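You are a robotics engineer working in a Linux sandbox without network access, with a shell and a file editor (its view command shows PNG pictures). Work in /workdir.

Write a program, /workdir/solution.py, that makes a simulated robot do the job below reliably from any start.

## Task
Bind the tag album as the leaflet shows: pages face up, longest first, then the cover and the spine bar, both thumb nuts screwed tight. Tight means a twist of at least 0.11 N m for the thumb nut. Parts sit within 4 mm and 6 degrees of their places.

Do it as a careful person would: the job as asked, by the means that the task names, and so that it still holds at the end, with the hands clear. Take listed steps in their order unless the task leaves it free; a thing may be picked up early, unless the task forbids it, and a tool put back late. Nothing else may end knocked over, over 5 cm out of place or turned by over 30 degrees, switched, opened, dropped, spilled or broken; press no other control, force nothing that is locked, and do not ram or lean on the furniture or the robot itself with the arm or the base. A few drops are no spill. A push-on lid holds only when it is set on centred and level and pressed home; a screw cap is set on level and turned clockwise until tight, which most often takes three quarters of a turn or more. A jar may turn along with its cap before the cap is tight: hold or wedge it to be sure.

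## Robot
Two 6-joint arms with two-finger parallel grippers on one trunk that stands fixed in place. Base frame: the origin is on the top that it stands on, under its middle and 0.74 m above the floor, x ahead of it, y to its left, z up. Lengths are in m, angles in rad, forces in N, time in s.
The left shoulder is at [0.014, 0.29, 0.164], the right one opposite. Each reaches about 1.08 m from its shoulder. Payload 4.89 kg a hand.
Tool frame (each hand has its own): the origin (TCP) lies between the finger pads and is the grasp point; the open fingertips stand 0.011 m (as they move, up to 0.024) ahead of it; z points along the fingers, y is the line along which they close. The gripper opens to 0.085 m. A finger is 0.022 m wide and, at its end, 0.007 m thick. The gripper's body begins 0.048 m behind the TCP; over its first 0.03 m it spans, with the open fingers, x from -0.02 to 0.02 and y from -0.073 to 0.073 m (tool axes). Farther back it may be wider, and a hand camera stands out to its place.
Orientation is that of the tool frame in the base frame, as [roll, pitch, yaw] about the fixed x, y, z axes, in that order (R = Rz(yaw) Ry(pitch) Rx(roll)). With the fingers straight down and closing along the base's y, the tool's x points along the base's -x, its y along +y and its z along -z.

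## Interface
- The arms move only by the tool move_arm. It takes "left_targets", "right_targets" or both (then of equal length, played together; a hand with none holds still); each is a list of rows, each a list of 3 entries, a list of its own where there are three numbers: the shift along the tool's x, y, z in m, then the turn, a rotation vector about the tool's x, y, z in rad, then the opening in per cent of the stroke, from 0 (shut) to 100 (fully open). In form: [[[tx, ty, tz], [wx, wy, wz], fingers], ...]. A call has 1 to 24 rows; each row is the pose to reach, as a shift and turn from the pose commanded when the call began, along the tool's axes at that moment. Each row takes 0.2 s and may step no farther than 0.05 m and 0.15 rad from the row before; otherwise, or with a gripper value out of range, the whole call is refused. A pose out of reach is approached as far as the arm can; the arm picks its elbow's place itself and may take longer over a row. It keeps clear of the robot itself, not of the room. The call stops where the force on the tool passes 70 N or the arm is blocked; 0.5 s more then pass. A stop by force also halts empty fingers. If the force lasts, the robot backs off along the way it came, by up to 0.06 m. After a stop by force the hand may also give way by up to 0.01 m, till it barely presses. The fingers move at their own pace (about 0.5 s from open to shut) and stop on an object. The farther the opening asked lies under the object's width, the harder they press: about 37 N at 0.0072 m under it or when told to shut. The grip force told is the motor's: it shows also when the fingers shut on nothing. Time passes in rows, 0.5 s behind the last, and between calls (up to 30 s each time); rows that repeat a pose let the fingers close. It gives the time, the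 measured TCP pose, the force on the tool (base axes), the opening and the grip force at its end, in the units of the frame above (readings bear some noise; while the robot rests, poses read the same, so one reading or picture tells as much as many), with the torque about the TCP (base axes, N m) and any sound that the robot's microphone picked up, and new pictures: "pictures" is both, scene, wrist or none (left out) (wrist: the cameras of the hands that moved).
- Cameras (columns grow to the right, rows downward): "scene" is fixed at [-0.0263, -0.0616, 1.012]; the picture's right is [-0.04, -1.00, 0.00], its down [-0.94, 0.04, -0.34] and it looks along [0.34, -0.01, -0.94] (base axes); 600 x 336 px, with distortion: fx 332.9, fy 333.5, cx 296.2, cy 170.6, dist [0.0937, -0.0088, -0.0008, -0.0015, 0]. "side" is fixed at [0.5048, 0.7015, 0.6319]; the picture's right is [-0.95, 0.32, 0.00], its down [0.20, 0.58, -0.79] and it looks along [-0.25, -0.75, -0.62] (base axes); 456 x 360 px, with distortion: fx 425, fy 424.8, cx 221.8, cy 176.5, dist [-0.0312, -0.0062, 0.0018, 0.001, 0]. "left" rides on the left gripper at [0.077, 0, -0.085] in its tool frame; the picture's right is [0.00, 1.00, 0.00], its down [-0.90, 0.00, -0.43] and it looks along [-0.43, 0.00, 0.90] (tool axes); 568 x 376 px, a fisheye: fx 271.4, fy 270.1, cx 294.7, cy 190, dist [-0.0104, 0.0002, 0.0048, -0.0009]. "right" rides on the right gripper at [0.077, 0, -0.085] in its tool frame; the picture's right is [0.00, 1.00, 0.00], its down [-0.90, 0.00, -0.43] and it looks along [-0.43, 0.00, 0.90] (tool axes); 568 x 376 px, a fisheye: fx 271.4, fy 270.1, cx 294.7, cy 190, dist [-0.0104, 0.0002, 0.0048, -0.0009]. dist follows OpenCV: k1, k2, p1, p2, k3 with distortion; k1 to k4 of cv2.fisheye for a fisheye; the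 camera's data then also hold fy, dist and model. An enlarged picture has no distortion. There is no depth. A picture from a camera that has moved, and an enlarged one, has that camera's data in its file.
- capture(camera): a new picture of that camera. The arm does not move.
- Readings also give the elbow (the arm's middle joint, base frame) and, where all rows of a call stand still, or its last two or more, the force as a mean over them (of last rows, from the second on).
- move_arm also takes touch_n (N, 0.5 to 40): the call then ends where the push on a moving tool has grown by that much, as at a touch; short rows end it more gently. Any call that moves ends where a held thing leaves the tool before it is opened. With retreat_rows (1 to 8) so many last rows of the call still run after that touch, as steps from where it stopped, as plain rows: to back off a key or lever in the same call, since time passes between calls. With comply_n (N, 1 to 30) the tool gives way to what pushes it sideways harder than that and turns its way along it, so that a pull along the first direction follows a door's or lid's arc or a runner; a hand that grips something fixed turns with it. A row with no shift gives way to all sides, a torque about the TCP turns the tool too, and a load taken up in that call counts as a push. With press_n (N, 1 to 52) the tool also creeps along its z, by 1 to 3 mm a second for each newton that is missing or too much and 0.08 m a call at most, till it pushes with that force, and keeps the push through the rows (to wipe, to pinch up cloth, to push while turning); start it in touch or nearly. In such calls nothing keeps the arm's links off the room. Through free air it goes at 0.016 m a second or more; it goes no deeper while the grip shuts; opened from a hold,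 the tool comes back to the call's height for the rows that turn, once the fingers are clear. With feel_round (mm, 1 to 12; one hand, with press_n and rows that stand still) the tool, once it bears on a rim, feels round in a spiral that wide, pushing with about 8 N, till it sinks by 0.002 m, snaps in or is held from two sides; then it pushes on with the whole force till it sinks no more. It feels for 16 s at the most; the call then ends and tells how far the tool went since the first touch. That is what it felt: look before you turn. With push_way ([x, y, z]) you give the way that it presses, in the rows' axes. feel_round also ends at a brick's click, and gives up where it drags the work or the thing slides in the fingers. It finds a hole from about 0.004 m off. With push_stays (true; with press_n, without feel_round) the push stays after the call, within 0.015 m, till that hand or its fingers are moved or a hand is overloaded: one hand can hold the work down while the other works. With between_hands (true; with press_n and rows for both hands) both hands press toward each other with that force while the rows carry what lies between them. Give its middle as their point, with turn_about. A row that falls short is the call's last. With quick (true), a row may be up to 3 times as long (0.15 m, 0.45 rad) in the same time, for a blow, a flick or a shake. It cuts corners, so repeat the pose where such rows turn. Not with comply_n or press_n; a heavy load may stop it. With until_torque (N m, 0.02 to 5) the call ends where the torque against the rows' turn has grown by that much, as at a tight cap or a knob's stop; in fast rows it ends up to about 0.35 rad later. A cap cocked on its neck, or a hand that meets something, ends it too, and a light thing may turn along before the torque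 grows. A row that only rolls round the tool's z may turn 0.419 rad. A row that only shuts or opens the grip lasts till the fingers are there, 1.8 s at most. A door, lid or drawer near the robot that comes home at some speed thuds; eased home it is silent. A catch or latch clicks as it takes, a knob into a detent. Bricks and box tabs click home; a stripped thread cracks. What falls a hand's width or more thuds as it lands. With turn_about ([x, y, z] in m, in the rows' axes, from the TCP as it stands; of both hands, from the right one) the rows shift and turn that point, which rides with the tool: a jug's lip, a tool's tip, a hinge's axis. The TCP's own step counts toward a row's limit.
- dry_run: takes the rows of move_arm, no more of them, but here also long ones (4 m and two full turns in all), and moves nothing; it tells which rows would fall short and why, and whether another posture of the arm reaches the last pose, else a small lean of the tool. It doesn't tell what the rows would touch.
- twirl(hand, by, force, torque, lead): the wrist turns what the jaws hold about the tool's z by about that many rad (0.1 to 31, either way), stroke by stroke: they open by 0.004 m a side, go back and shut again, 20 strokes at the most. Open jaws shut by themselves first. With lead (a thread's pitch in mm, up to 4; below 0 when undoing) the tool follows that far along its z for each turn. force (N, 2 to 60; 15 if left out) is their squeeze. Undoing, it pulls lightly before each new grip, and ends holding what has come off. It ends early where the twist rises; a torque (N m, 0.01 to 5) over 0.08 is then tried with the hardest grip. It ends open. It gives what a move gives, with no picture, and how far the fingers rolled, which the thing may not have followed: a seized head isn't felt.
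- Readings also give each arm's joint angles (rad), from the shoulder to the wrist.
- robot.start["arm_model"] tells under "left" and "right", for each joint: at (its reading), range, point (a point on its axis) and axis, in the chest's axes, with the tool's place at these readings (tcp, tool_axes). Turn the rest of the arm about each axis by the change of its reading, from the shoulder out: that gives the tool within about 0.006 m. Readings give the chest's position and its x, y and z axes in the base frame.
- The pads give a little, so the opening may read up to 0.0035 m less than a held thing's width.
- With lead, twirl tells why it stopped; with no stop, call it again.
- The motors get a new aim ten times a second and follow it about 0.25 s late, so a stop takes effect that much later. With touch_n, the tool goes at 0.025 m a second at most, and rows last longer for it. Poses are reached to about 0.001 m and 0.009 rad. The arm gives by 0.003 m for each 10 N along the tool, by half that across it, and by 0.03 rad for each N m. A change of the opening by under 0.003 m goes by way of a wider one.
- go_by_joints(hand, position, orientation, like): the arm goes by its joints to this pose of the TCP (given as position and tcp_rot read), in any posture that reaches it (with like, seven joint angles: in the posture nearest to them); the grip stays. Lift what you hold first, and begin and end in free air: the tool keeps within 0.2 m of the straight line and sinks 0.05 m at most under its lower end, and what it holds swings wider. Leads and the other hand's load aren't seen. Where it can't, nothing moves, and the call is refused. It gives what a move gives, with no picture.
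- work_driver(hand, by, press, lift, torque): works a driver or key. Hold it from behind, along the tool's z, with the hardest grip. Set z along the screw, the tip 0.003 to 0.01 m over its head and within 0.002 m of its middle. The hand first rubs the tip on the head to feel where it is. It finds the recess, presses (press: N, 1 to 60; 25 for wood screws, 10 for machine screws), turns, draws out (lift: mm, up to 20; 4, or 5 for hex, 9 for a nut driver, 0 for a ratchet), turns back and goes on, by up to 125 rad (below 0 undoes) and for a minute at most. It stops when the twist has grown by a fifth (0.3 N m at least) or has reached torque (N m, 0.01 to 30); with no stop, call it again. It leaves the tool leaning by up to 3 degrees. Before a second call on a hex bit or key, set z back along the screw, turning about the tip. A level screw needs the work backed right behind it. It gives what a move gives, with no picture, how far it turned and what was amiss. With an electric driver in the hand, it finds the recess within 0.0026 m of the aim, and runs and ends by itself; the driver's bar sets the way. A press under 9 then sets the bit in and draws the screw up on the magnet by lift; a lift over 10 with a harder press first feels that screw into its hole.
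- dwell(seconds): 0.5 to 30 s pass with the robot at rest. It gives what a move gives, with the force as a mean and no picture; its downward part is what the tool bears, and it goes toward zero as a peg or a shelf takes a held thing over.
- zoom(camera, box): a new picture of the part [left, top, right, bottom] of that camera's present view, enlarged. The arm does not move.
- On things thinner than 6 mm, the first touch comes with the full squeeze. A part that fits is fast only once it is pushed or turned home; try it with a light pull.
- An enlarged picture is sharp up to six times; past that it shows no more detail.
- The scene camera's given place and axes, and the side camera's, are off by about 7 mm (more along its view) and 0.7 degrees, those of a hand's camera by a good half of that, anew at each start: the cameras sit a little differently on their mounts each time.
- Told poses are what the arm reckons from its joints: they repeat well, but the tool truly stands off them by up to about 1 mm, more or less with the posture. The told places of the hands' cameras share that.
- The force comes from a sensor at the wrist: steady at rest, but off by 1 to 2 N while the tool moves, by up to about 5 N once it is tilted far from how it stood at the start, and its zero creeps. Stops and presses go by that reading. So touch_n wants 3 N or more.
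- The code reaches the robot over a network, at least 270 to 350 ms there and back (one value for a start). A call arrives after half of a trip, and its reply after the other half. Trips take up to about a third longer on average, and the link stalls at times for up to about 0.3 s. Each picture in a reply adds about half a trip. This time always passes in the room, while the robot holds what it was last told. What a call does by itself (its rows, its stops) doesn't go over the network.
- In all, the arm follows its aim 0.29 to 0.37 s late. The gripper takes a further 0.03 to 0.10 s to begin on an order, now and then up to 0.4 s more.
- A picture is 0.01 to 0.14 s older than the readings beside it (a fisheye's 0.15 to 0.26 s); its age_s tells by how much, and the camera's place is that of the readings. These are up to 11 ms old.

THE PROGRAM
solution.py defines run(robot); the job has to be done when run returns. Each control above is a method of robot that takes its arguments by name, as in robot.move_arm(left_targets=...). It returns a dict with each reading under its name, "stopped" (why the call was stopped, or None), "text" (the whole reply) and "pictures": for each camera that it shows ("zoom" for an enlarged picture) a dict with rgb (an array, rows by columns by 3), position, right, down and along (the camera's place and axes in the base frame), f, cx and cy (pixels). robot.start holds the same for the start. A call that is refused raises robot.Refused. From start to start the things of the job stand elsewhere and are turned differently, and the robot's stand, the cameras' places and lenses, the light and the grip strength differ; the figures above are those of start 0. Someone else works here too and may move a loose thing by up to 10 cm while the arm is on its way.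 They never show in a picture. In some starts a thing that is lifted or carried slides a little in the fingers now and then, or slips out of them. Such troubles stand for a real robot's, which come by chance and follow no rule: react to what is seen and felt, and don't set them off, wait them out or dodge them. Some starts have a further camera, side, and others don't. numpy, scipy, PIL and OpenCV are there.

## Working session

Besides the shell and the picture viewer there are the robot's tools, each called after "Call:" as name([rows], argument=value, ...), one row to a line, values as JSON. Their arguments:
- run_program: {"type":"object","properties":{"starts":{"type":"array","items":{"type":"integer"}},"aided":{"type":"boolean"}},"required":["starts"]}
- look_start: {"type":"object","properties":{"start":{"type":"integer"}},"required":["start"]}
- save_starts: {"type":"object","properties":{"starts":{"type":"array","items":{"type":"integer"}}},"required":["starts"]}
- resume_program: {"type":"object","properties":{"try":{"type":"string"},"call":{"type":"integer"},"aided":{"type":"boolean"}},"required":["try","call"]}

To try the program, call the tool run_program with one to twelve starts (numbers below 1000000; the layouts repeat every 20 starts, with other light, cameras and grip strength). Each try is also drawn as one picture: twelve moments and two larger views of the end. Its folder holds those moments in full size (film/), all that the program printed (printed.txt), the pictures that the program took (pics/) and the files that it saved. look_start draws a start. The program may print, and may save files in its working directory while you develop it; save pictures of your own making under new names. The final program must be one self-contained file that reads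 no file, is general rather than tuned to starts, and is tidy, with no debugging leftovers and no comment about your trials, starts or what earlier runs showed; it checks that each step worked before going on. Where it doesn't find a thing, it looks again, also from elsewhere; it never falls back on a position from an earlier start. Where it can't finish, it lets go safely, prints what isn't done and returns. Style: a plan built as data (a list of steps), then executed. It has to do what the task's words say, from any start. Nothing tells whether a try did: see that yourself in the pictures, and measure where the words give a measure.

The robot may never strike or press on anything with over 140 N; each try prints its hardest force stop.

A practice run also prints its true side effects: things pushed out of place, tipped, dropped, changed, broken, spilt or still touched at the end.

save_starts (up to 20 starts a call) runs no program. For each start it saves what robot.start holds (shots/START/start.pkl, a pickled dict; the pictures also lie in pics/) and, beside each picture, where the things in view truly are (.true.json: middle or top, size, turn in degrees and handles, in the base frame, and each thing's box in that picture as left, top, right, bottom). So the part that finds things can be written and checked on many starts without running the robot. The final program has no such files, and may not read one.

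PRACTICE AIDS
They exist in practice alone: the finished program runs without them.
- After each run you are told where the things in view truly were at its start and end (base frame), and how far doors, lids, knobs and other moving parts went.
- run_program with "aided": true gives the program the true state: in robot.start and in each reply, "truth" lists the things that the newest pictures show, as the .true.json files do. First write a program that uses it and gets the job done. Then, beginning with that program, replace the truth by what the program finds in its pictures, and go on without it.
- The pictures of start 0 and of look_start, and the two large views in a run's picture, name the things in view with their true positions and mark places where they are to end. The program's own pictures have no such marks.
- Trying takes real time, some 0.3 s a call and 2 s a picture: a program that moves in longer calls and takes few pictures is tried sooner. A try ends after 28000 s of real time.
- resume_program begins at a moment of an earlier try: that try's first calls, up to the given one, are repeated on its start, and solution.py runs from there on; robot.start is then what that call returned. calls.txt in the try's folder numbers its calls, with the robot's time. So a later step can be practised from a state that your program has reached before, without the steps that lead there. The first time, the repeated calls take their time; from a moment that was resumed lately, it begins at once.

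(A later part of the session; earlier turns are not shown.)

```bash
        return find_plate(plate, self.view_of(plate.pose.at(plate.corners()), 0.025, heading), [plate.pose])

    def locate_plate(self, plate):
        """Measures a plate from close by, after a search if it is not where it was."""
        for _ in range(3):
            expected = plate.pose.at(plate.centre)
            pose = self.close_look(plate)
            if pose and np.linalg.norm((pose.at(plate.centre) - expected)[:2]) < 0.04:
                plate.pose = pose
                return
            if not pose:
                self.doubts += 1
                pose = next(filter(None, (find_plate(plate, view) for view in self.search(expected))), None)
            if not pose:
                break
            plate.pose = pose
        raise Trouble(f"{plate} is not to be found")

    def loose_spots(self, view):
        """Where the view seems to show nuts that are not on a post."""
        on_posts = [self.back.at([0, y, POST_HEIGHT]) for y in self.capped]
        return [spot for spot in nut_spots(view, on_posts) if spot[0] < self.far_limit + 0.03]

    def note_nuts(self, spots):
        """Lists the places of loose nuts, those that were seen most often first."""
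        groups = sorted(clusters(spots, np.array, 0.025), key=len, reverse=True)
        self.nuts = [Nut(level(np.median(group, axis=0), 0)) for group in groups]

    def nut_places(self):
        """Places to look for a nut: where one was seen, round that, and then all over the bench."""
        while self.nuts:
            last = self.nuts.pop(0).pose.p
            yield last
            yield from self.loose_spots(self.view_round(last))
        for stations in SWEEPS:
            self.note_nuts([spot for view in self.sweep(stations) for spot in self.loose_spots(view)])
            while self.nuts:
                yield self.nuts.pop(0).pose.p

    def locate_nut(self, goal):
        """Finds a loose nut and puts it first in the list; gives the view that shows it."""
        for place in self.nut_places():
            self.use_hand_at(place, goal)
            spots = self.loose_spots(self.view_of([place], 0.06, self.back.heading))
            for spot in sorted(spots, key=lambda spot: np.linalg.norm(spot - place))[:3]:
                view = self.hand.look([spot], 0.018)
                pose = find_nut(view, spot)
                if pose:
                    self.nuts = [Nut(pose)] + [nut for nut in self.nuts if np.linalg.norm(nut.pose.p - pose.p) > 0.02]
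                    return view
        self.doubts += 1
        raise Trouble("no loose nut is to be found")

    # handling

    def grip(self, thing, grasp, width):
        """Feels its way down to the grasp, shuts the fingers and checks that they hold that width."""
        hand = self.hand
        self.fumbles += 1
        hand.opening = width + PLAY
        hand.move(grasp.backed_off(0.02), step=0.015)
        if hand.line(grasp, step=0.004, touch_n=4):
            if (grasp.inverse() @ hand.pose).p[2] < -5.5 * MM:
                raise Trouble("something is in the fingers' way")
            hand.line(hand.aim.backed_off(tip_depth(width) - tip_depth(width + PLAY) + 0.5 * MM))
        hand.set_fingers(width - 0.0065)
        if abs(hand.width - width) > 0.0035:
            raise Trouble("the fingers have not caught the part")
        hand.holding = hand.width
        self.load, self.held, self.fumbles = thing, hand.pose.inverse() @ thing.pose, 0

    def let_go(self):
        hand = self.hand
        self.load.pose = hand.pose @ self.held
        self.load, hand.holding = None, 0.0
        hand.set_fingers(min(hand.width + PLAY, STROKE))

    def carry(self, *stations):
        """Takes the load through these places, low over the bench and higher only near the album."""
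        hand = self.hand
        tips = [[x, y * (hand.width / 2 + 0.008), tip_depth(hand.width)] for x in (-0.011, 0.011) for y in (-1, 1)]
        bulk = np.concatenate([self.held.at(self.load.bulk), tips])
        top = self.back.p[2] + POST_HEIGHT + (0.012 if self.capped else 0.005)

        def at_safe_height(pose):
            points = pose.at(bulk)
            beyond = abs(self.back.inverse().at(points) - BACK_CORNERS.mean(axis=0))[:, :2] - [BACK_LENGTH / 2, WIDTH / 2]
            gap = np.linalg.norm(np.maximum(beyond, 0), axis=1).min()
            return pose.shifted((np.interp(gap, [0.025, 0.065], [top, CARRY_FLOOR]) - points[:, 2].min()) * UP)

        lifted = hand.aim.backed_off(0.015)
        path = [lifted.at_height(max(lifted.p[2], at_safe_height(lifted).p[2]))]
        hand.move(path[0], step=0.015)
        for station in stations:
            path += [at_safe_height(pose) for pose in hand.arc(path[-1], station.at_height(path[-1].p[2]), 0.025)]
        rows = [pose for one, other in zip(path, path[1:]) for pose in between(one, other, 0.03)]
        hand.arrived(path[-1], hand.play(rows + rows[-1:]))

    def set_down(self, options, opening):
        """Carries the load to the best of these tool poses, lowers it there until it touches and lets go."""
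        poses = self.choose([(cost, [tool.at_height(TRANSIT), tool]) for cost, tool in options], opening, self.load)
        if not poses:
            raise Trouble("there is no place in reach to put the part down")
        self.carry(poses[-1])
        self.hand.line(poses[-1].shifted(-0.012 * UP), step=0.004, touch_n=3)
        self.let_go()
        self.hand.move(self.hand.aim.backed_off(0.03))

    def put_plate_back(self):
        """Lays the plate in hand on the ribs that it came from."""
        plate = self.load
        face = self.held @ TURNED_OVER if self.held.R[2, 2] > 0 else self.held
        tools = [plate.home @ spin @ face.inverse() for spin in (ORIGIN, level([2 * plate.centre[0], 0, 0], np.pi))]
        tools = [pose for tool in tools for pose in (tool, Pose(tool.p, fingers_down(tool.heading)))]
        self.set_down([(rank, tool) for rank, tool in enumerate(tools) if tool.tilt > np.pi - 0.45], WIDTH + PLAY)

    def stand_nut_up(self):
        """Sets the nut in hand down where both hands can get at it, as upright as a lean of the hand allows."""
        axis = self.held.R[:, 2]
        lean = np.clip(np.arctan2(axis[0], -axis[2]), LEAST_LEAN, MOST_LEAN)
        options = []
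        for plate in self.plates[:-1]:
            spot = plate.home.at(plate.centre - [0, 0, 0.004])
            crowded = any(np.linalg.norm(other.pose.p - spot) < 0.05 for other in self.nuts[1:])
            cost = 5 * crowded + 30 * (self.hand.strain(spot) + self.other.strain(spot)) + abs(spot[0] - MID_BENCH[0]) * 10
            for heading in plate.home.heading + np.arange(4) * np.pi / 2:
                axes = fingers_down(heading, lean)
                tool = Pose(spot - axes @ self.held.p, axes)
                options.append((cost + np.linalg.norm(spot - self.load.pose.p) + self.roll_cost(tool), tool))
        self.set_down(options, 2 * NUT_RADIUS + PLAY)
E
cat > dev/p5_job.py <<'E'


# ---------------------------------------------------------------- the job

PAGES = 6
HOVER = 0.004               # a part waits this far over the posts
SEATED = 0.0025             # and is home when it lies no farther over its seat
TIP_OVERHANG = 0.0065       # how far the fingertips reach below a plate
NUT_GRIP = 0.0205           # from the TCP to the middle of a nut in the fingers
NUT_OPENING = 2 * NUT_RADIUS + PLAY
PITCH = 0.001
TIGHT, SNUG = 0.12, 0.16    # the least twist that is accepted, and the one that is aimed at
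NUDGES = MM * np.array([[0, 0, 0], [-0.7, 0, 0], [0.8, 0, 0], [0, 0.9, 0], [0, -0.9, 0], [-1.6, 0, 0], [1.6, 0, 0]])


class Job(Bench):
    """The steps of the plan. Each begins by looking at how things are, so that it can be tried again."""

    # getting ready

    def make_room(self):
        for hand in (self.other, self.hand):
            hand.move(Pose(np.array([min(hand.aim.p[0], 0.56), hand.aim.p[1], 0.38]), hand.aim.R))
        self.other.park()
        self.hand.stand_by()

    def calibrate(self, name):
        """Finds how a hand's camera truly sits, by looking at one label from all round."""
        if self.hand.name != name:
            self.change_hands()
        hand = self.hand
        plates = next(filter(None, (labelled_plates(view) for view in self.search(MID_BENCH))), None)
        if not plates:
            raise Trouble("no label is to be found")
        plates.sort(key=lambda plate: 10 * hand.strain(plate.pose.p) + np.linalg.norm(plate.pose.p - MID_BENCH))
        plate = plates[self.doubts % len(plates)]
        label, edges = rectangle(*LABELS[plate.kind], 0.45 * MM), plate.edges[plate.edges[:, 0, 0] < -0.012]
        middle = plate.pose.at(label.mean(axis=0))
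        plane = hand.plane(Pose(middle, fingers_down(0)))
        views, poses = [], []
        for roll, height, lean in ((0.9, 0.13, 0), (0.9, 0.075, 0), (0.9, 0.08, 0.4), (2.5, 0.075, 0),
                                   (4.1, 0.075, 0), (4.1, 0.08, 0.4)):
            station = Pose(middle + height * UP, fingers_down(plane + roll, lean))
            if self.choose([(0, [station])], STROKE):
                hand.travel(station)
                view = hand.look(plate.pose.at(label), 0.03)
                guesses = [pose for pose in rectangle_poses(view, label) if pose.R[:, 0] @ plate.pose.R[:, 0] > 0.9]
                match = best_fit(edges, [view], guesses, 2 * MM, FREE)
                if match.support > 0.7:
                    views.append(view)
                    poses.append(match.pose)
        error, misfit = camera_error(views, poses, label) if len(views) >= 5 else (None, np.inf)
        if misfit > 0.5 * MM:
            self.doubts += 1
            raise Trouble("the views of the label do not agree")
        hand.camera_error = error

    def survey(self):
        """Finds all the parts and sorts the pages by their length."""
        views, seen = [], []
        bar = Plate("bar", 0.0197, lip=0.00985)
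        for stations in SWEEPS:
            for view in self.sweep(stations):
                views.append(view)
                seen += labelled_plates(view)
                bar.pose = bar.pose or find_plate(bar, view)
            plates = []
            for group in clusters(seen, lambda plate: plate.colour, 0.2):
                plates.append(group[-1])
                plates[-1].length = float(np.median([plate.length for plate in group]))
            pages = sorted((plate for plate in plates if plate.kind == "page"), key=lambda page: -page.length)
            covers = [plate for plate in plates if plate.kind == "cover"]
            self.back = find_back(views)
            if len(pages) == PAGES and len(covers) == 1 and bar.pose and self.back:
                break
        else:
            raise Trouble("not all parts are to be found")
        self.plates = pages + covers + [bar]
        for plate in self.plates:
            plate.home = level(plate.pose.p, plate.pose.heading)
        self.far_limit = max(plate.pose.at(plate.corners())[:, 0].max() for plate in self.plates) + 0.04
        spots = [spot for view in views for spot in self.loose_spots(view)]
        self.note_nuts([spot for spot in spots if not any(plate.covers(spot) for plate in self.plates)])

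    def measure_back(self):
        view = self.view_of(self.back.at(BACK_CORNERS), 0.015, self.back.heading)
        close = self.hand.look([self.back.at(POST_HEIGHT * UP)], 0.035)
        match = fit(BACK_EDGES, [view, close], self.back, 2 * MM, FLAT)
        if match.support < 0.5:
            self.doubts += 1
            self.back = find_back(list(self.sweep(SWEEPS[0]))) or self.back
            raise Trouble("the back is not where it seemed to be")
        self.back = level(match.pose.p, match.pose.heading)
        self.hand.back_height = self.back.p[2]
        self.view_album()

    # pages, cover and bar

    def height_on_posts(self, plate):
        """How far over its seat a plate hangs face up on both posts; None if it does not."""
        holes = (self.back.inverse() @ plate.pose).at([[0, y, 0] for y in POSTS])
        gaps = np.abs(holes[:, 0]), np.abs(np.sort(holes[:, 1]) - POSTS)
        right_way = plate.kind == "bar" or plate.pose.R[:, 0] @ self.back.R[:, 0] > 0.8
        below_tips = holes[:, 2].max() - THICKNESS < POST_HEIGHT - MM
        if np.max(gaps) < 2 * MM and plate.pose.tilt < 0.5 and right_way and below_tips:
            return float(holes[:, 2].max() - (self.stacked + 1) * THICKNESS)
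        return None

    @staticmethod
    def section(plate, shift=0.0):
        x = plate.centre[0] + shift
        return plate.pose.at([[x, y, z] for y in (-WIDTH / 2, WIDTH / 2) for z in (0, -THICKNESS)])

    def plate_grasps(self, plate):
        """Ways to take a plate across its width, as (cost, poses)."""
        pitch = np.arcsin(plate.pose.R[2, 0])
        shifts = (0,) if plate.kind == "bar" else (0, 0.015, -0.015, 0.03, -0.03)
        options = []
        for end, share, shift in product((1, -1), (1, 0) if abs(pitch) > 0.1 else (1,), shifts):
            lean = np.clip(share * end * pitch, LEAST_LEAN, MOST_LEAN)
            axes = fingers_down(heading_of(end * plate.pose.R[:, 0]), lean)
            section = self.section(plate, shift) @ axes
            middle = (section.min(axis=0) + section.max(axis=0)) / 2
            middle[2] = section[:, 2].max() + TIP_OVERHANG - tip_depth(np.ptp(section[:, 1]))
            grasp = Pose(axes @ middle, axes)
            backward = end < 0 and plate.kind != "bar"
            cost = 10 * abs(shift) + (1 - share) * abs(pitch) + backward + self.roll_cost(grasp)
            options.append((cost, [grasp.backed_off(0.04), grasp]))
        return options

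    def pick_plate(self, plate):
        poses = self.choose(self.plate_grasps(plate), WIDTH + PLAY, but=plate, skip=self.fumbles)
        if not poses:
            raise self.out_of_reach(plate.pose.at(plate.centre), plate)
        width = float(np.ptp(self.section(plate) @ poses[-1].R[:, 1]))
        self.hand.opening = width + PLAY
        self.hand.travel(poses[0])
        self.grip(plate, poses[-1], width)
        if plate.kind == "bar" and self.held.R[0, 0] < 0:
            self.held = self.held @ TURNED_ROUND

    def route_to_posts(self, plate):
        """A plate that lies past either end of the album is lined up with it before it passes over it."""
        x = (self.back.inverse() @ plate.pose).p[0]
        past_an_end = x - plate.length > 0.02 or x + BACK_LENGTH < -0.02
        places = [[x, 0, 0], [0, 0, 0]] if past_an_end else [[0, 0, 0]]
        return [self.back @ level(place, 0) @ self.held.inverse() for place in places]

    def measure_in_hand(self, plate):
        guess = self.hand.pose @ self.held
        view = self.hand.look(guess.at(plate.corners()), 0.010)
        pose = find_plate(plate, view, [guess.shifted(-z * UP) for z in (0, 0.004)])
        if not pose:
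            raise Trouble(f"{plate} does not show in the fingers")
        if plate.kind == "bar":       # its rounded rim misleads, and its holes are what counts
            pose = fit(BAR_HOLES, [view], Pose(pose.p, guess.R), MM, SHIFTED).pose or pose
        self.held = self.hand.pose.inverse() @ pose

    def thread_plate(self, plate):
        """Lowers the plate's holes over the posts and lets it go."""
        hand = self.hand
        for nudge in NUDGES:
            self.measure_in_hand(plate)
            over = self.back @ level(nudge + (POST_HEIGHT + THICKNESS + HOVER) * UP, 0) @ self.held.inverse()
            if over.tilt < np.pi - 0.3:
                raise Trouble(f"{plate} sits askew in the fingers")
            hand.move(over, step=0.005, rest=1)
            drop = POST_HEIGHT + HOVER - self.stacked * THICKNESS - 0.002
            hand.line(over.shifted(-drop * UP), step=0.004, touch_n=5)
            if over.p[2] - hand.pose.p[2] > HOVER + 0.004:
                self.let_go()
                hand.rise()
                return
            hand.move(over, rest=1)
        raise Trouble(f"{plate} does not go over the posts")

    def bring(self, plate):
        """Takes a plate to the posts, or first to its ribs if it does not lie well in the fingers."""
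        self.pick_plate(plate)
        if plate.pose.tilt > np.pi / 2:
            self.turn_over()
        elif self.held.tilt < np.pi - 0.2:
            self.put_plate_back()
        else:
            self.carry(*self.route_to_posts(plate))
            self.thread_plate(plate)

    def turn_over(self):
        raise Trouble("face down")

    def press_home(self, plate):
        """Presses on a plate with the shut fingers between the posts; tells whether it is down on its seat."""
        hand = self.hand
        hand.opening = 0.002
        tips = self.seat(self.stacked).at([max(plate.centre[0], -0.012), 0, 0])
        press = Pose(tips + tip_depth(0) * UP, fingers_down(self.back.heading))
        hand.travel(press.at_height(TRANSIT))
        hand.line(press.shifted(-MM * UP), step=0.004, touch_n=8)
        gap = hand.pose.p[2] - press.p[2]
        hand.rise()
        return gap < SEATED

    def stack(self, index):
        plate, pressed = self.plates[index], False
        for _ in range(7):
            self.locate_plate(plate)
            height = self.height_on_posts(plate)
            if height is None:
                self.bring(plate)
                pressed = False
            elif pressed or (height < SEATED and plate.kind != "bar"):
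                self.stacked = index + 1
                return
            else:
                pressed = self.press_home(plate)
        raise Trouble(f"{plate} does not come to lie on its seat")

    # nuts

    def nut_on(self, post):
        """The pose of a nut that sits on this post, as seen from where the hand is, or None."""
        view = self.hand.look([self.back.at([0, post, POST_HEIGHT + 0.002])], 0.02)
        guesses = [self.back @ level([0, post, z], 0) for z in np.arange(0.039, 0.046, 0.002)]
        pose = fit_nut([view], guesses, 1.5 * MM)
        return pose if pose and pose.tilt < 0.2 and np.linalg.norm((pose.p - guesses[0].p)[:2]) < 0.003 else None

    def check_post(self, post):
        """The pose of the nut on a post, or None; a nut that should be there is looked for from several sides."""
        for _ in range(3 if post in self.capped else 1):
            self.view_album()
            nut = self.nut_on(post)
            if nut:
                self.capped.add(post)
                return nut
            self.doubts += post in self.capped
        self.capped.discard(post)
        return None

    def nut_grasps(self, nut):
        """Ways to take a nut across its sides, the cheaper the more upright it can then be set down."""
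        upright = nut.pose.tilt < 0.1
        axis = UP if upright else nut.pose.R[:, 2]
        ground = nut.pose.at(nut.bulk)[:, 2].min()
        options = []
        for heading in (self.back.heading if upright else heading_of(axis)) + np.arange(24) * np.pi / 12:
            matching = np.clip(-np.arctan2(axis @ way(heading), axis[2]), LEAST_LEAN, MOST_LEAN)
            leans = {round(lean, 2) for lean in (matching, LEAST_LEAN, 0, 0.35, MOST_LEAN)}
            for lean, shift in product(leans, (0, 0.005, -0.005) if upright else (0,)):
                axes = fingers_down(heading, lean)
                if abs(axes[:, 1] @ axis) > 0.15:
                    continue
                grasp = Pose(nut.pose.p, axes) @ level([shift, 0, -NUT_GRIP], 0)
                lowest = grasp.at([[x, 0, tip_depth(2 * NUT_RADIUS)] for x in (-0.011, 0.011)])[:, 2].min()
                grasp = grasp.shifted(max(ground + 0.0015 - lowest, 0) * UP)
                askew = np.arctan2(axes[:, 0] @ axis, -axes[:, 2] @ axis)
                left_over = abs(askew - np.clip(askew, LEAST_LEAN, MOST_LEAN))
                cost = 3 * left_over + (abs(askew) > 0.1) + 0.5 * abs(lean) + 60 * abs(shift) + self.roll_cost(grasp)
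                options.append((cost, [grasp.backed_off(0.04), grasp]))
        return options

    def pick_nut(self, goal):
        """Finds a nut, checks its pose from the hand's way in as well, and grips it."""
        views = [self.locate_nut(goal)]
        hand, nut = self.hand, self.nuts[0]
        for _ in range(3):
            poses = self.choose(self.nut_grasps(nut), NUT_OPENING, but=nut, skip=2 * self.fumbles)
            if not poses:
                raise self.out_of_reach(nut.pose.p, "the nut")
            hand.opening = 0.04
            hand.travel(poses[0])
            views = [views[-1], hand.look([nut.pose.p], 0.018)]
            before, pose = nut.pose, fit_nut(views, [nut.pose], 2 * MM)
            if pose and pose.R[:, 2] @ before.R[:, 2] > 0.99:
                nut.pose = pose
                hand.set_fingers(NUT_OPENING)
                self.grip(nut, poses[-1].shifted(pose.p - before.p), 2 * NUT_RADIUS)
                return
            pose = pose or find_nut(views[-1], before.p)
            if not pose:
                self.doubts += 1
                raise Trouble("the nut is no longer where it was")
            nut.pose = pose
        raise Trouble("the views of the nut do not agree")

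    def thread_nut(self, post):
        """Measures the nut in the fingers, lowers it until the post's tip is in its hole and lets it go."""
        hand, tip = self.hand, self.back.at([0, post, POST_HEIGHT])
        mouth, axes = np.array([0, 0, -NUT_HEIGHT / 2]), fingers_down(self.back.heading)
        over = Pose(tip + HOVER * UP - axes @ self.held.at(mouth), axes)
        if not self.choose([(0, [over])], NUT_OPENING, but=self.load):
            raise self.out_of_reach(tip, "the post")
        self.carry(over)
        for nudge in NUDGES:
            guess = hand.pose @ self.held
            view = hand.look([guess.p], 0.016)
            pose = fit_nut([view], [guess.shifted(z * MM * UP) for z in (0, -3, -6)], 2 * MM) or find_nut(view, guess.p)
            if not pose:
                raise Trouble("the nut does not show in the fingers")
            self.held = hand.pose.inverse() @ pose
            if pose.tilt > 0.25:
                raise Trouble("the nut sits askew in the fingers")
            axes = swing(pose.R[:, 2], UP) @ hand.pose.R if pose.tilt > 0.05 else hand.aim.R
            over = Pose(tip + self.back.R @ nudge + HOVER * UP - axes @ self.held.at(mouth), axes)
            hand.move(over, step=0.005, rest=1)
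            touched = hand.line(over.shifted(-(HOVER + 0.007) * UP), step=0.002, touch_n=4)
            if touched and over.p[2] - hand.pose.p[2] > HOVER + 0.002:
                self.let_go()
                hand.rise(TRANSIT + 0.005)
                return
            hand.move(over, rest=1)
        raise Trouble("the nut does not go onto its post")

    def set_nut_on(self, post):
        """Sets a loose nut on a post, unless one is there."""
        for _ in range(6):
            if self.check_post(post):
                return
            self.pick_nut(self.back.at([0, post, 0]))
            if self.held.tilt < np.pi - 0.15:
                self.stand_nut_up()
            else:
                self.thread_nut(post)
                self.capped.add(post)
                if self.check_post(post):
                    self.nuts.pop(0)
                    return
        raise Trouble("the nut does not come to sit on its post")

    def fasten(self, post):
        """Puts a nut on a post, spins it down on the bar and turns it tight."""
        self.set_nut_on(post)
        self.use_hand_at(self.back.at([0, post, 0]))
        hand, seat = self.hand, self.seat(self.stacked - 1).p[2] + NUT_HEIGHT / 2
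        for _ in range(8):
            nut = self.nut_on(post) or self.check_post(post)
            if not nut:
                raise Trouble("the nut is not on its post")
            hand.opening = NUT_OPENING
            grasp = Pose(nut.p + NUT_GRIP * UP, fingers_down(self.back.heading))
            if hand.pose.p[2] > grasp.p[2] + 0.01:
                hand.travel(grasp.at_height(TRANSIT + 0.005))
                hand.arrived(grasp, hand.line(grasp, step=0.004, touch_n=5))
            else:
                hand.play(hand.arc(hand.aim, grasp, 0.005))
            if nut.p[2] < seat + 1.5 * MM and hand.wrench(SNUG) > TIGHT:
                hand.rise(TRANSIT + 0.005)
                return
            hand.twirl(min(2 * np.pi * max(nut.p[2] - seat, 0) / PITCH + 8, 22), SNUG - 0.01, PITCH)
        raise Trouble("the nut does not get tight")

    # the end, and after trouble

    def withdraw(self):
        self.hand.stand_by()

    def free_hand(self):
        """Puts down what the hand holds, notes where a lost part fell, and goes up."""
        hand = self.hand
        try:
            if hand.holding and isinstance(self.load, Nut):
                self.stand_nut_up()
            elif hand.holding:
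                self.put_plate_back()
        except Trouble as trouble:
            print(f"the part could not be put back: {trouble}")
            if hand.holding:
                hand.line(hand.aim.at_height(0.015), step=0.004, touch_n=3)
        if self.load:
            lost = self.load
            self.let_go()
            lost.pose = lost.pose.at_height(min(lost.pose.p[2], 0.02))
        elif hand.pose.p[2] < TRANSIT - 2 * MM:
            hand.set_fingers(min(hand.width + PLAY, STROKE))
            hand.line(hand.aim.backed_off(0.03))
        if hand.pose.p[2] < TRANSIT - 2 * MM:
            hand.line(hand.aim.at_height(TRANSIT))

    def recover(self):
        self.free_hand()
        if self.hand.back_height:
            self.locate_album()


ATTEMPTS = 10
PLAN = [
    ("make room for one hand to work", Job.make_room, ()),
    ("calibrate the right hand's camera", Job.calibrate, ("right",)),
    ("find the parts", Job.survey, ()),
    ("measure the back with the right hand", Job.measure_back, ()),
    ("calibrate the left hand's camera", Job.calibrate, ("left",)),
    ("measure the back with the left hand", Job.measure_back, ()),
    *[(f"put page {index + 1} on the posts", Job.stack, (index,)) for index in range(PAGES)],
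    ("put the cover on", Job.stack, (PAGES,)),
    ("put the spine bar on", Job.stack, (PAGES + 1,)),
    ("screw the first nut tight", Job.fasten, (POSTS[0],)),
    ("screw the second nut tight", Job.fasten, (POSTS[1],)),
    ("check the first nut again", Job.fasten, (POSTS[0],)),
    ("take the hand away", Job.withdraw, ()),
]


def carry_out(job, title, step, arguments):
    """Tries one step until it works; tells whether it did."""
    job.doubts = job.fumbles = 0
    for attempt in range(ATTEMPTS):
        try:
            if attempt:
                job.recover()
            step(job, *arguments)
            print(f"done: {title}")
            return True
        except Trouble as trouble:
            print(f"trouble ({title}): {trouble}")
    return False


def run(robot):
    job = Job(robot)
    for number, (title, step, arguments) in enumerate(PLAN):
        if not carry_out(job, title, step, arguments):
            print("NOT DONE: " + "; ".join(title for title, _, _ in PLAN[number:]))
            if carry_out(job, "let go", Job.free_hand, ()):
                carry_out(job, *PLAN[-1])
            return
E
sed -i 's/^from functools import cached_property/from functools import cached_property\nfrom itertools import chain, product/' dev/p1_geometry.py
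./build.sh
```

```text
1549 solution.py
```

```bash
cd /workdir && ls -la . dev keep && cat build.sh && wc -l dev/*.py
```

```text
.:
total 140
drwxr-xr-x  8 agent agent  4096 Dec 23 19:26 .
drwxr-xr-x 22 root  root   4096 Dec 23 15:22 ..
-rwxr-xr-x  1 agent agent   253 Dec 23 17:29 build.sh
drwxr-xr-x  2 agent agent  4096 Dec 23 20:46 dev
drwxr-xr-x  3 agent agent  4096 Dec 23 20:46 keep
drwxr-xr-x  2 agent agent  4096 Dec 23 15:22 pics
drwxr-xr-x 19 agent agent  4096 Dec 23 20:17 runs
drwxr-xr-x 22 agent agent  4096 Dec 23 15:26 shots
-rw-r--r--  1 agent agent 73339 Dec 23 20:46 solution.py
drwxr-xr-x  3 agent agent  4096 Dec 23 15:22 start0
-rw-r--r--  1 agent agent 30220 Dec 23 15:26 truth.txt

dev:
total 128
drwxr-xr-x 2 agent agent  4096 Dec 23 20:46 .
drwxr-xr-x 8 agent agent  4096 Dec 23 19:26 ..
-rw-r--r-- 1 agent agent  3218 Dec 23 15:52 base.py
-rw-r--r-- 1 agent agent  1101 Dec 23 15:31 cam.py
-rw-r--r-- 1 agent agent  6444 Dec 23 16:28 collect.py
-rw-r--r-- 1 agent agent  3744 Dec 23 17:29 debug.py
-rw-r--r-- 1 agent agent   991 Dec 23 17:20 lab.py
-rw-r--r-- 1 agent agent   378 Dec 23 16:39 logs.py
-rw-r--r-- 1 agent agent   776 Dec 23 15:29 mont.py
-rw-r--r-- 1 agent agent  8821 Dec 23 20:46 p1_geometry.py
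-rw-r--r-- 1 agent agent  5404 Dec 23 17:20 p2a_fit.py
-rw-r--r-- 1 agent agent 11862 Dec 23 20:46 p2b_parts.py
-rw-r--r-- 1 agent agent 10259 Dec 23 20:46 p3_hand.py
-rw-r--r-- 1 agent agent 16753 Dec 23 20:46 p4_bench.py
-rw-r--r-- 1 agent agent 20240 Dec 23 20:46 p5_job.py
-rw-r--r-- 1 agent agent  1285 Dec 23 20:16 x_torque.py

keep:
total 80
drwxr-xr-x 3 agent agent  4096 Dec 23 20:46 .
drwxr-xr-x 8 agent agent  4096 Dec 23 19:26 ..
drwxr-xr-x 2 agent agent  4096 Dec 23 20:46 d1
-rw-r--r-- 1 agent agent 68402 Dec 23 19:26 draft1.py
#!/bin/bash
# build.sh [extra files]: joins the parts into solution.py
cd /workdir; cat dev/p1_geometry.py dev/p2a_fit.py dev/p2b_parts.py dev/p3_hand.py dev/p4_bench.py dev/p5_job.py "$@" > solution.py
python3 -c "import solution" && wc -l solution.py
   59 dev/base.py
   20 dev/cam.py
  100 dev/collect.py
   75 dev/debug.py
   15 dev/lab.py
   11 dev/logs.py
   16 dev/mont.py
  226 dev/p1_geometry.py
  108 dev/p2a_fit.py
  246 dev/p2b_parts.py
  221 dev/p3_hand.py
  324 dev/p4_bench.py
  424 dev/p5_job.py
   31 dev/x_torque.py
 1876 total
```

```bash
cd /workdir && cat dev/p1_geometry.py dev/p2a_fit.py
```

```text
"""Binds the tag album: the pages longest first, the cover, the spine bar and two thumb nuts.

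One hand does the work while the other waits high above it. The working hand's camera is first
calibrated on a page. Every part is then measured by fitting a model of its edges to enlarged
pictures: where it lies, again in the fingers, and once more where it has been put.
"""
from dataclasses import dataclass
from functools import cached_property
from itertools import chain, product

import cv2
import numpy as np
from scipy.optimize import least_squares
from scipy.spatial.transform import Rotation

MM = 0.001
UP = np.array([0.0, 0.0, 1.0])


# ---------------------------------------------------------------- geometry

def unit(vector):
    return vector / np.linalg.norm(vector, axis=-1, keepdims=True)


def turn(rotvec):
    return Rotation.from_rotvec(rotvec).as_matrix()


def rotvec(matrix):
    return Rotation.from_matrix(matrix).as_rotvec()


def swing(start, end):
    """The shortest rotation that takes one unit vector to another."""
    axis = np.cross(start, end)
    size = np.linalg.norm(axis)
    if size < 1e-9:
        return np.eye(3) if start @ end > 0 else turn([np.pi, 0, 0])
    return turn(axis / size * np.arctan2(size, start @ end))


def way(heading):
    return np.array([np.cos(heading), np.sin(heading), 0.0])


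def heading_of(vector):
    return float(np.arctan2(vector[1], vector[0]))


def fingers_down(heading, lean=0.0):
    """Tool axes with the fingers down and the camera's side toward the heading, raised by the lean."""
    x = way(heading)
    return np.column_stack([x, np.cross(-UP, x), -UP]) @ turn([0, lean, 0])


@dataclass
class Pose:
    p: np.ndarray
    R: np.ndarray

    def __matmul__(self, other):
        return Pose(self.at(other.p), self.R @ other.R)

    def at(self, points):
        return np.asarray(points, float) @ self.R.T + self.p

    def inverse(self):
        return Pose(-self.R.T @ self.p, self.R.T)

    def shifted(self, shift):
        return Pose(self.p + shift, self.R)

    def at_height(self, z):
        return Pose(np.array([self.p[0], self.p[1], z]), self.R)

    def backed_off(self, distance):
        return self.shifted(-distance * self.R[:, 2])

    def nudged(self, change):
        """Shifted and turned along its own axes by a six-vector."""
        return self @ Pose(np.asarray(change[:3], float), turn(change[3:]))

    @property
    def tilt(self):
        return float(np.arccos(np.clip(self.R[2, 2], -1, 1)))

    @property
    def heading(self):
        return heading_of(self.R[:, 0])


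def level(position, heading):
    return Pose(np.array(position, float), turn(UP * heading))


ORIGIN = level([0, 0, 0], 0)
TURNED_ROUND = level([0, 0, 0], np.pi)


def between(start, end, step):
    """Poses along the straight line from start to end, no more than a row's step apart."""
    span = start.inverse() @ end
    change = np.r_[span.p, rotvec(span.R)]
    count = int(max(np.linalg.norm(change[:3]) / step, np.linalg.norm(change[3:]) / 0.141)) + 1
    return [start.nudged(change * share) for share in np.linspace(0, 1, count + 1)[1:]]


def tip_depth(opening):
    """How far the fingertips stand ahead of the TCP at this opening."""
    return float(np.sqrt(0.0572 ** 2 - (opening / 2 - 0.0053) ** 2) - 0.033)


# ---------------------------------------------------------------- pictures

def tint(rgb):
    """A colour without its brightness."""
    grey = np.mean(rgb, axis=-1, keepdims=True)
    return (rgb - grey) / (grey + 20)


def convex_patches(channel, levels, least_area):
    """The hulls of all nearly convex patches that stand above any of the levels."""
    for threshold in levels:
        contours, _ = cv2.findContours((channel > threshold).astype(np.uint8), cv2.RETR_CCOMP, cv2.CHAIN_APPROX_SIMPLE)
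        for contour in contours:
            area = -cv2.contourArea(contour, oriented=True)
            if area > least_area:
                hull = cv2.convexHull(contour)
                if len(hull) >= 4 and area > 0.7 * cv2.contourArea(hull):
                    yield hull


class View:
    """A hand camera's picture; `error` is how the camera truly sits against its told pose."""

    def __init__(self, picture, error, tool, opening):
        self.data, self.tool, self.opening = picture, tool, opening
        self.rgb = picture["rgb"]
        axes = np.column_stack([picture[key] for key in ("right", "down", "along")])
        self.told = Pose(np.array(picture["position"], float), turn(rotvec(axes)))
        self.camera = self.told @ error
        self.focal = np.array([picture["f"], picture.get("fy", picture["f"])])
        self.middle = np.array([picture["cx"], picture["cy"]])

    def project(self, points, camera=None):
        local = (camera or self.camera).inverse().at(points)
        flat = local[..., :2]
        if self.data.get("model") == "fisheye":
            radius = np.linalg.norm(flat, axis=-1, keepdims=True) + 1e-12
            angle = np.arctan2(radius, local[..., 2:])
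            bend = 1 + sum(k * angle ** (2 * n + 2) for n, k in enumerate(self.data["dist"]))
            flat = flat / radius * angle * bend
        else:
            flat = flat / np.maximum(local[..., 2:], 1e-3)
        return flat * self.focal + self.middle

    def rays(self, pixels):
        """Lines of sight through pixels of an enlarged picture."""
        flat = (pixels - self.middle) / self.focal
        return unit(np.concatenate([flat, np.ones_like(flat[..., :1])], axis=-1)) @ self.camera.R.T

    def on_plane(self, ray, z):
        return self.camera.p + ray * (z - self.camera.p[2]) / ray[2]

    def holds(self, pixels):
        return np.all((pixels >= 2) & (pixels < np.array(self.rgb.shape[1::-1]) - 3), axis=-1)

    def shows(self, points):
        """Which points lie within the picture and not behind a finger."""
        back = self.tool.inverse()
        eye = back.at(self.camera.p)
        sight = back.at(points) - eye
        enters, leaves = ((eye[0] - x) / np.maximum(-sight[..., 0], 1e-6) for x in (0.012, -0.012))
        past_tips = (tip_depth(self.opening) - eye[2]) / np.maximum(sight[..., 2], 1e-6)
        last = np.minimum(np.minimum(leaves, past_tips), 1)
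        hidden = (last > enters) & (np.abs(eye[1] + last * sight[..., 1]) > self.opening / 2 + MM)
        return self.holds(self.project(points)) & ~hidden

    def sample(self, image, points):
        """An image's values where a grid of points shows."""
        return cv2.remap(image, self.project(points).astype(np.float32), None, cv2.INTER_LINEAR)

    @cached_property
    def smooth(self):
        return cv2.GaussianBlur(self.rgb.astype(np.float32), (0, 0), 1.0)

    @cached_property
    def slopes(self):
        """Colour gradients along the columns and the rows, against the brightness around."""
        grey = self.smooth.mean(axis=2, keepdims=True)
        image = (2 * self.smooth - grey) / (cv2.GaussianBlur(grey, (0, 0), 15)[..., None] + 20)
        return [cv2.Sobel(image, -1, dx, 1 - dx, scale=1 / 8) for dx in (1, 0)]

    @cached_property
    def faint(self):
        """The edge strength that hardly stands out from the grain."""
        return 0.015 + 3 * float(np.median(np.linalg.norm(self.slopes[0], axis=-1)))

    @cached_property
    def quads(self):
        """The corners of all four-sided patches of some colour or brightness."""
        logs = np.log(self.smooth + 12)
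        red, green, blue = np.moveaxis(logs, -1, 0)
        found = {}
        for channel in (logs.min(axis=2) / 2, logs.max(axis=2) / 1.5, red - green, green - blue, red - blue):
            for signed in (channel, -channel):
                for hull in convex_patches(signed, np.arange(signed.min(), signed.max(), 0.05), 400):
                    quad = cv2.approxPolyN(hull, 4).reshape(-1, 2).astype(np.float32)
                    if cv2.contourArea(hull) > 0.93 * cv2.contourArea(quad) and self.holds(quad).all():
                        found[np.round(np.sort(quad, axis=0) / 3).tobytes()] = quad.astype(float)
        return list(found.values())

    @cached_property
    def brass(self):
        """The golden patches, each as its line of sight and the angles that it spans."""
        red, green, blue = np.moveaxis(np.log(self.smooth + 6), -1, 0)
        found = {}
        for hull in convex_patches((green - blue) * (red > green), np.arange(0.3, 1.3, 0.07), 12):
            rays = self.rays(hull[:, 0])
            axes = swing(UP, unit(rays.mean(axis=0)))
            local = rays @ axes
            middle, size, _ = cv2.minAreaRect((local[:, :2] / local[:, 2:]).astype(np.float32))
            key = np.round(np.array(cv2.boundingRect(hull)) / 2).tobytes()
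            found[key] = (axes @ unit(np.r_[middle, 1]), min(size), max(size))
        return list(found.values())


# ---------------------------------------------------------------- edge models and their fit

def circle(radius, z, y=0.0, sides=24):
    angles = np.arange(sides) * 2 * np.pi / sides
    return np.column_stack([radius * np.cos(angles), y + radius * np.sin(angles), np.full(sides, z)])


def rectangle(low, high, width, z):
    return np.array([[high, -width / 2, z], [high, width / 2, z], [low, width / 2, z], [low, -width / 2, z]])


def segments(starts, spans, one_face, other_face):
    """Edge samples as rows of (point, tangent, normal of one face, normal of the other)."""
    samples = []
    for start, span, one, other in zip(*np.broadcast_arrays(starts, spans, one_face, other_face)):
        count = int(np.linalg.norm(span) / (1.5 * MM)) + 1
        samples += [[start + span * (k + 0.5) / count, unit(span), one, other] for k in range(count)]
    return np.array(samples)


def drawn(ring, face=UP):
    """A closed line that shows whenever its face does."""
    return segments(ring, np.roll(ring, -1, axis=0) - ring, face, np.zeros(3))


def solid(*rings):
    """The edges of a body given by its sections from the bottom up; clockwise ones make a hole."""
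    rings = np.array(rings)
    along, up = np.roll(rings, -1, axis=1) - rings, np.diff(rings, axis=0)
    walls = unit(np.cross(along[:-1], up))
    faces = [-UP, *walls, UP]
    edges = [segments(rings[k], along[k], faces[k], faces[k + 1]) for k in range(len(rings))]
    edges += [segments(rings[k], up[k], walls[k], np.roll(walls[k], 1, axis=0)) for k in range(len(walls))]
    return np.concatenate(edges)


def match_edges(edges, pose, view, reach):
    """Pairs the samples that show with edges about `reach` near in the picture.

    Gives their points, how far off their edges lie (pixels), the normals, weights and the reach in pixels.
    """
    points = pose.at(edges[:, 0])
    facing = np.einsum("nfk,nk->nf", edges[:, 2:] @ pose.R.T, view.camera.p - points) > 0
    shown = (facing[:, 0] != facing[:, 1]) & view.shows(points)
    if not shown.any():
        return None
    edges, points = edges[shown], points[shown]
    pixels = view.project(points)
    tangents = unit(view.project(points + 0.1 * MM * edges[:, 1] @ pose.R.T) - pixels)
    normals = tangents[:, ::-1] * [1, -1]
    width = np.clip(reach * view.focal[0] / np.mean(view.camera.inverse().at(points)[:, 2]), 1.2, 40)
    offsets = np.arange(-np.ceil(2 * width) - 1, np.ceil(2 * width) + 2)
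    probes = (pixels[:, None] + offsets[:, None] * normals[:, None]).astype(np.float32)
    by_x, by_y = (cv2.remap(image, probes, None, cv2.INTER_LINEAR) for image in view.slopes)
    across, along = (np.linalg.norm(by_x * axis[:, :1, None] + by_y * axis[:, 1:, None], axis=-1)
                     for axis in (normals, tangents))
    strength = np.maximum(across - along, 0)
    before, middle, after = strength[:, :-2], strength[:, 1:-1], strength[:, 2:]
    peak = (middle > before) & (middle >= after)
    places = offsets[1:-1] + peak * 0.5 * (after - before) / np.maximum(2 * middle - before - after, 1e-9)
    worth = peak * middle ** 2 / (middle ** 2 + view.faint ** 2) * np.exp(-0.5 * (places / width) ** 2)
    best = np.arange(len(points)), np.argmax(worth * middle ** 0.25, axis=1)
    return edges[:, 0], places[best], normals, worth[best], width


@dataclass
class Match:
    """A pose with the share of its edges that the pictures bear out, and a score that also counts their number."""
    pose: Pose = None
    support: float = 0.0
    score: float = -np.inf


def judge(edges, views, pose, reach):
    matches = [match_edges(edges, pose, view, reach) for view in views]
    weights = np.concatenate([match[3] for match in matches if match] or [[]])
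    if len(weights) < 20:
        return Match()
    return Match(pose, float(weights.mean()), float(np.sum(weights - 0.5)))


def fit(edges, views, guess, reach, slack):
    """Lays the edges on those in the views; `slack` is the guess's doubt along and about its own axes."""
    pose = guess
    for span in np.r_[np.geomspace(reach, 0.3 * MM, 7), 0.3 * MM]:
        off = guess.inverse() @ pose
        rows, values = [np.diag(1 / np.array(slack))], [-np.r_[off.p, rotvec(off.R)] / slack]
        for view in views:
            match = match_edges(edges, pose, view, span)
            if match:
                points, gaps, normals, weights, width = match
                motions = np.concatenate([np.broadcast_to(np.eye(3), (len(points), 3, 3)),
                                          np.cross(np.eye(3), points[:, None])], axis=1)
                moved = view.project(pose.at(points[:, None] + 1e-5 * motions)) - view.project(pose.at(points))[:, None]
                gain = np.sqrt(weights) / (2 * width)
                rows.append(np.einsum("npk,nk->np", moved / 1e-5, normals) * gain[:, None])
                values.append(gaps * gain)
        pose = pose.nudged(np.linalg.lstsq(np.concatenate(rows), np.concatenate(values), rcond=None)[0])
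    return judge(edges, views, pose, 0.3 * MM)


def best_fit(edges, views, guesses, reach, slack, tries=6):
    """Fits the most promising guesses and gives the best outcome."""
    if len(guesses) > tries:
        guesses = sorted(guesses, key=lambda guess: -judge(edges, views, guess, reach / 2).score)[:tries]
    return max([fit(edges, views, guess, reach, slack) for guess in guesses], key=lambda m: m.score, default=Match())
```

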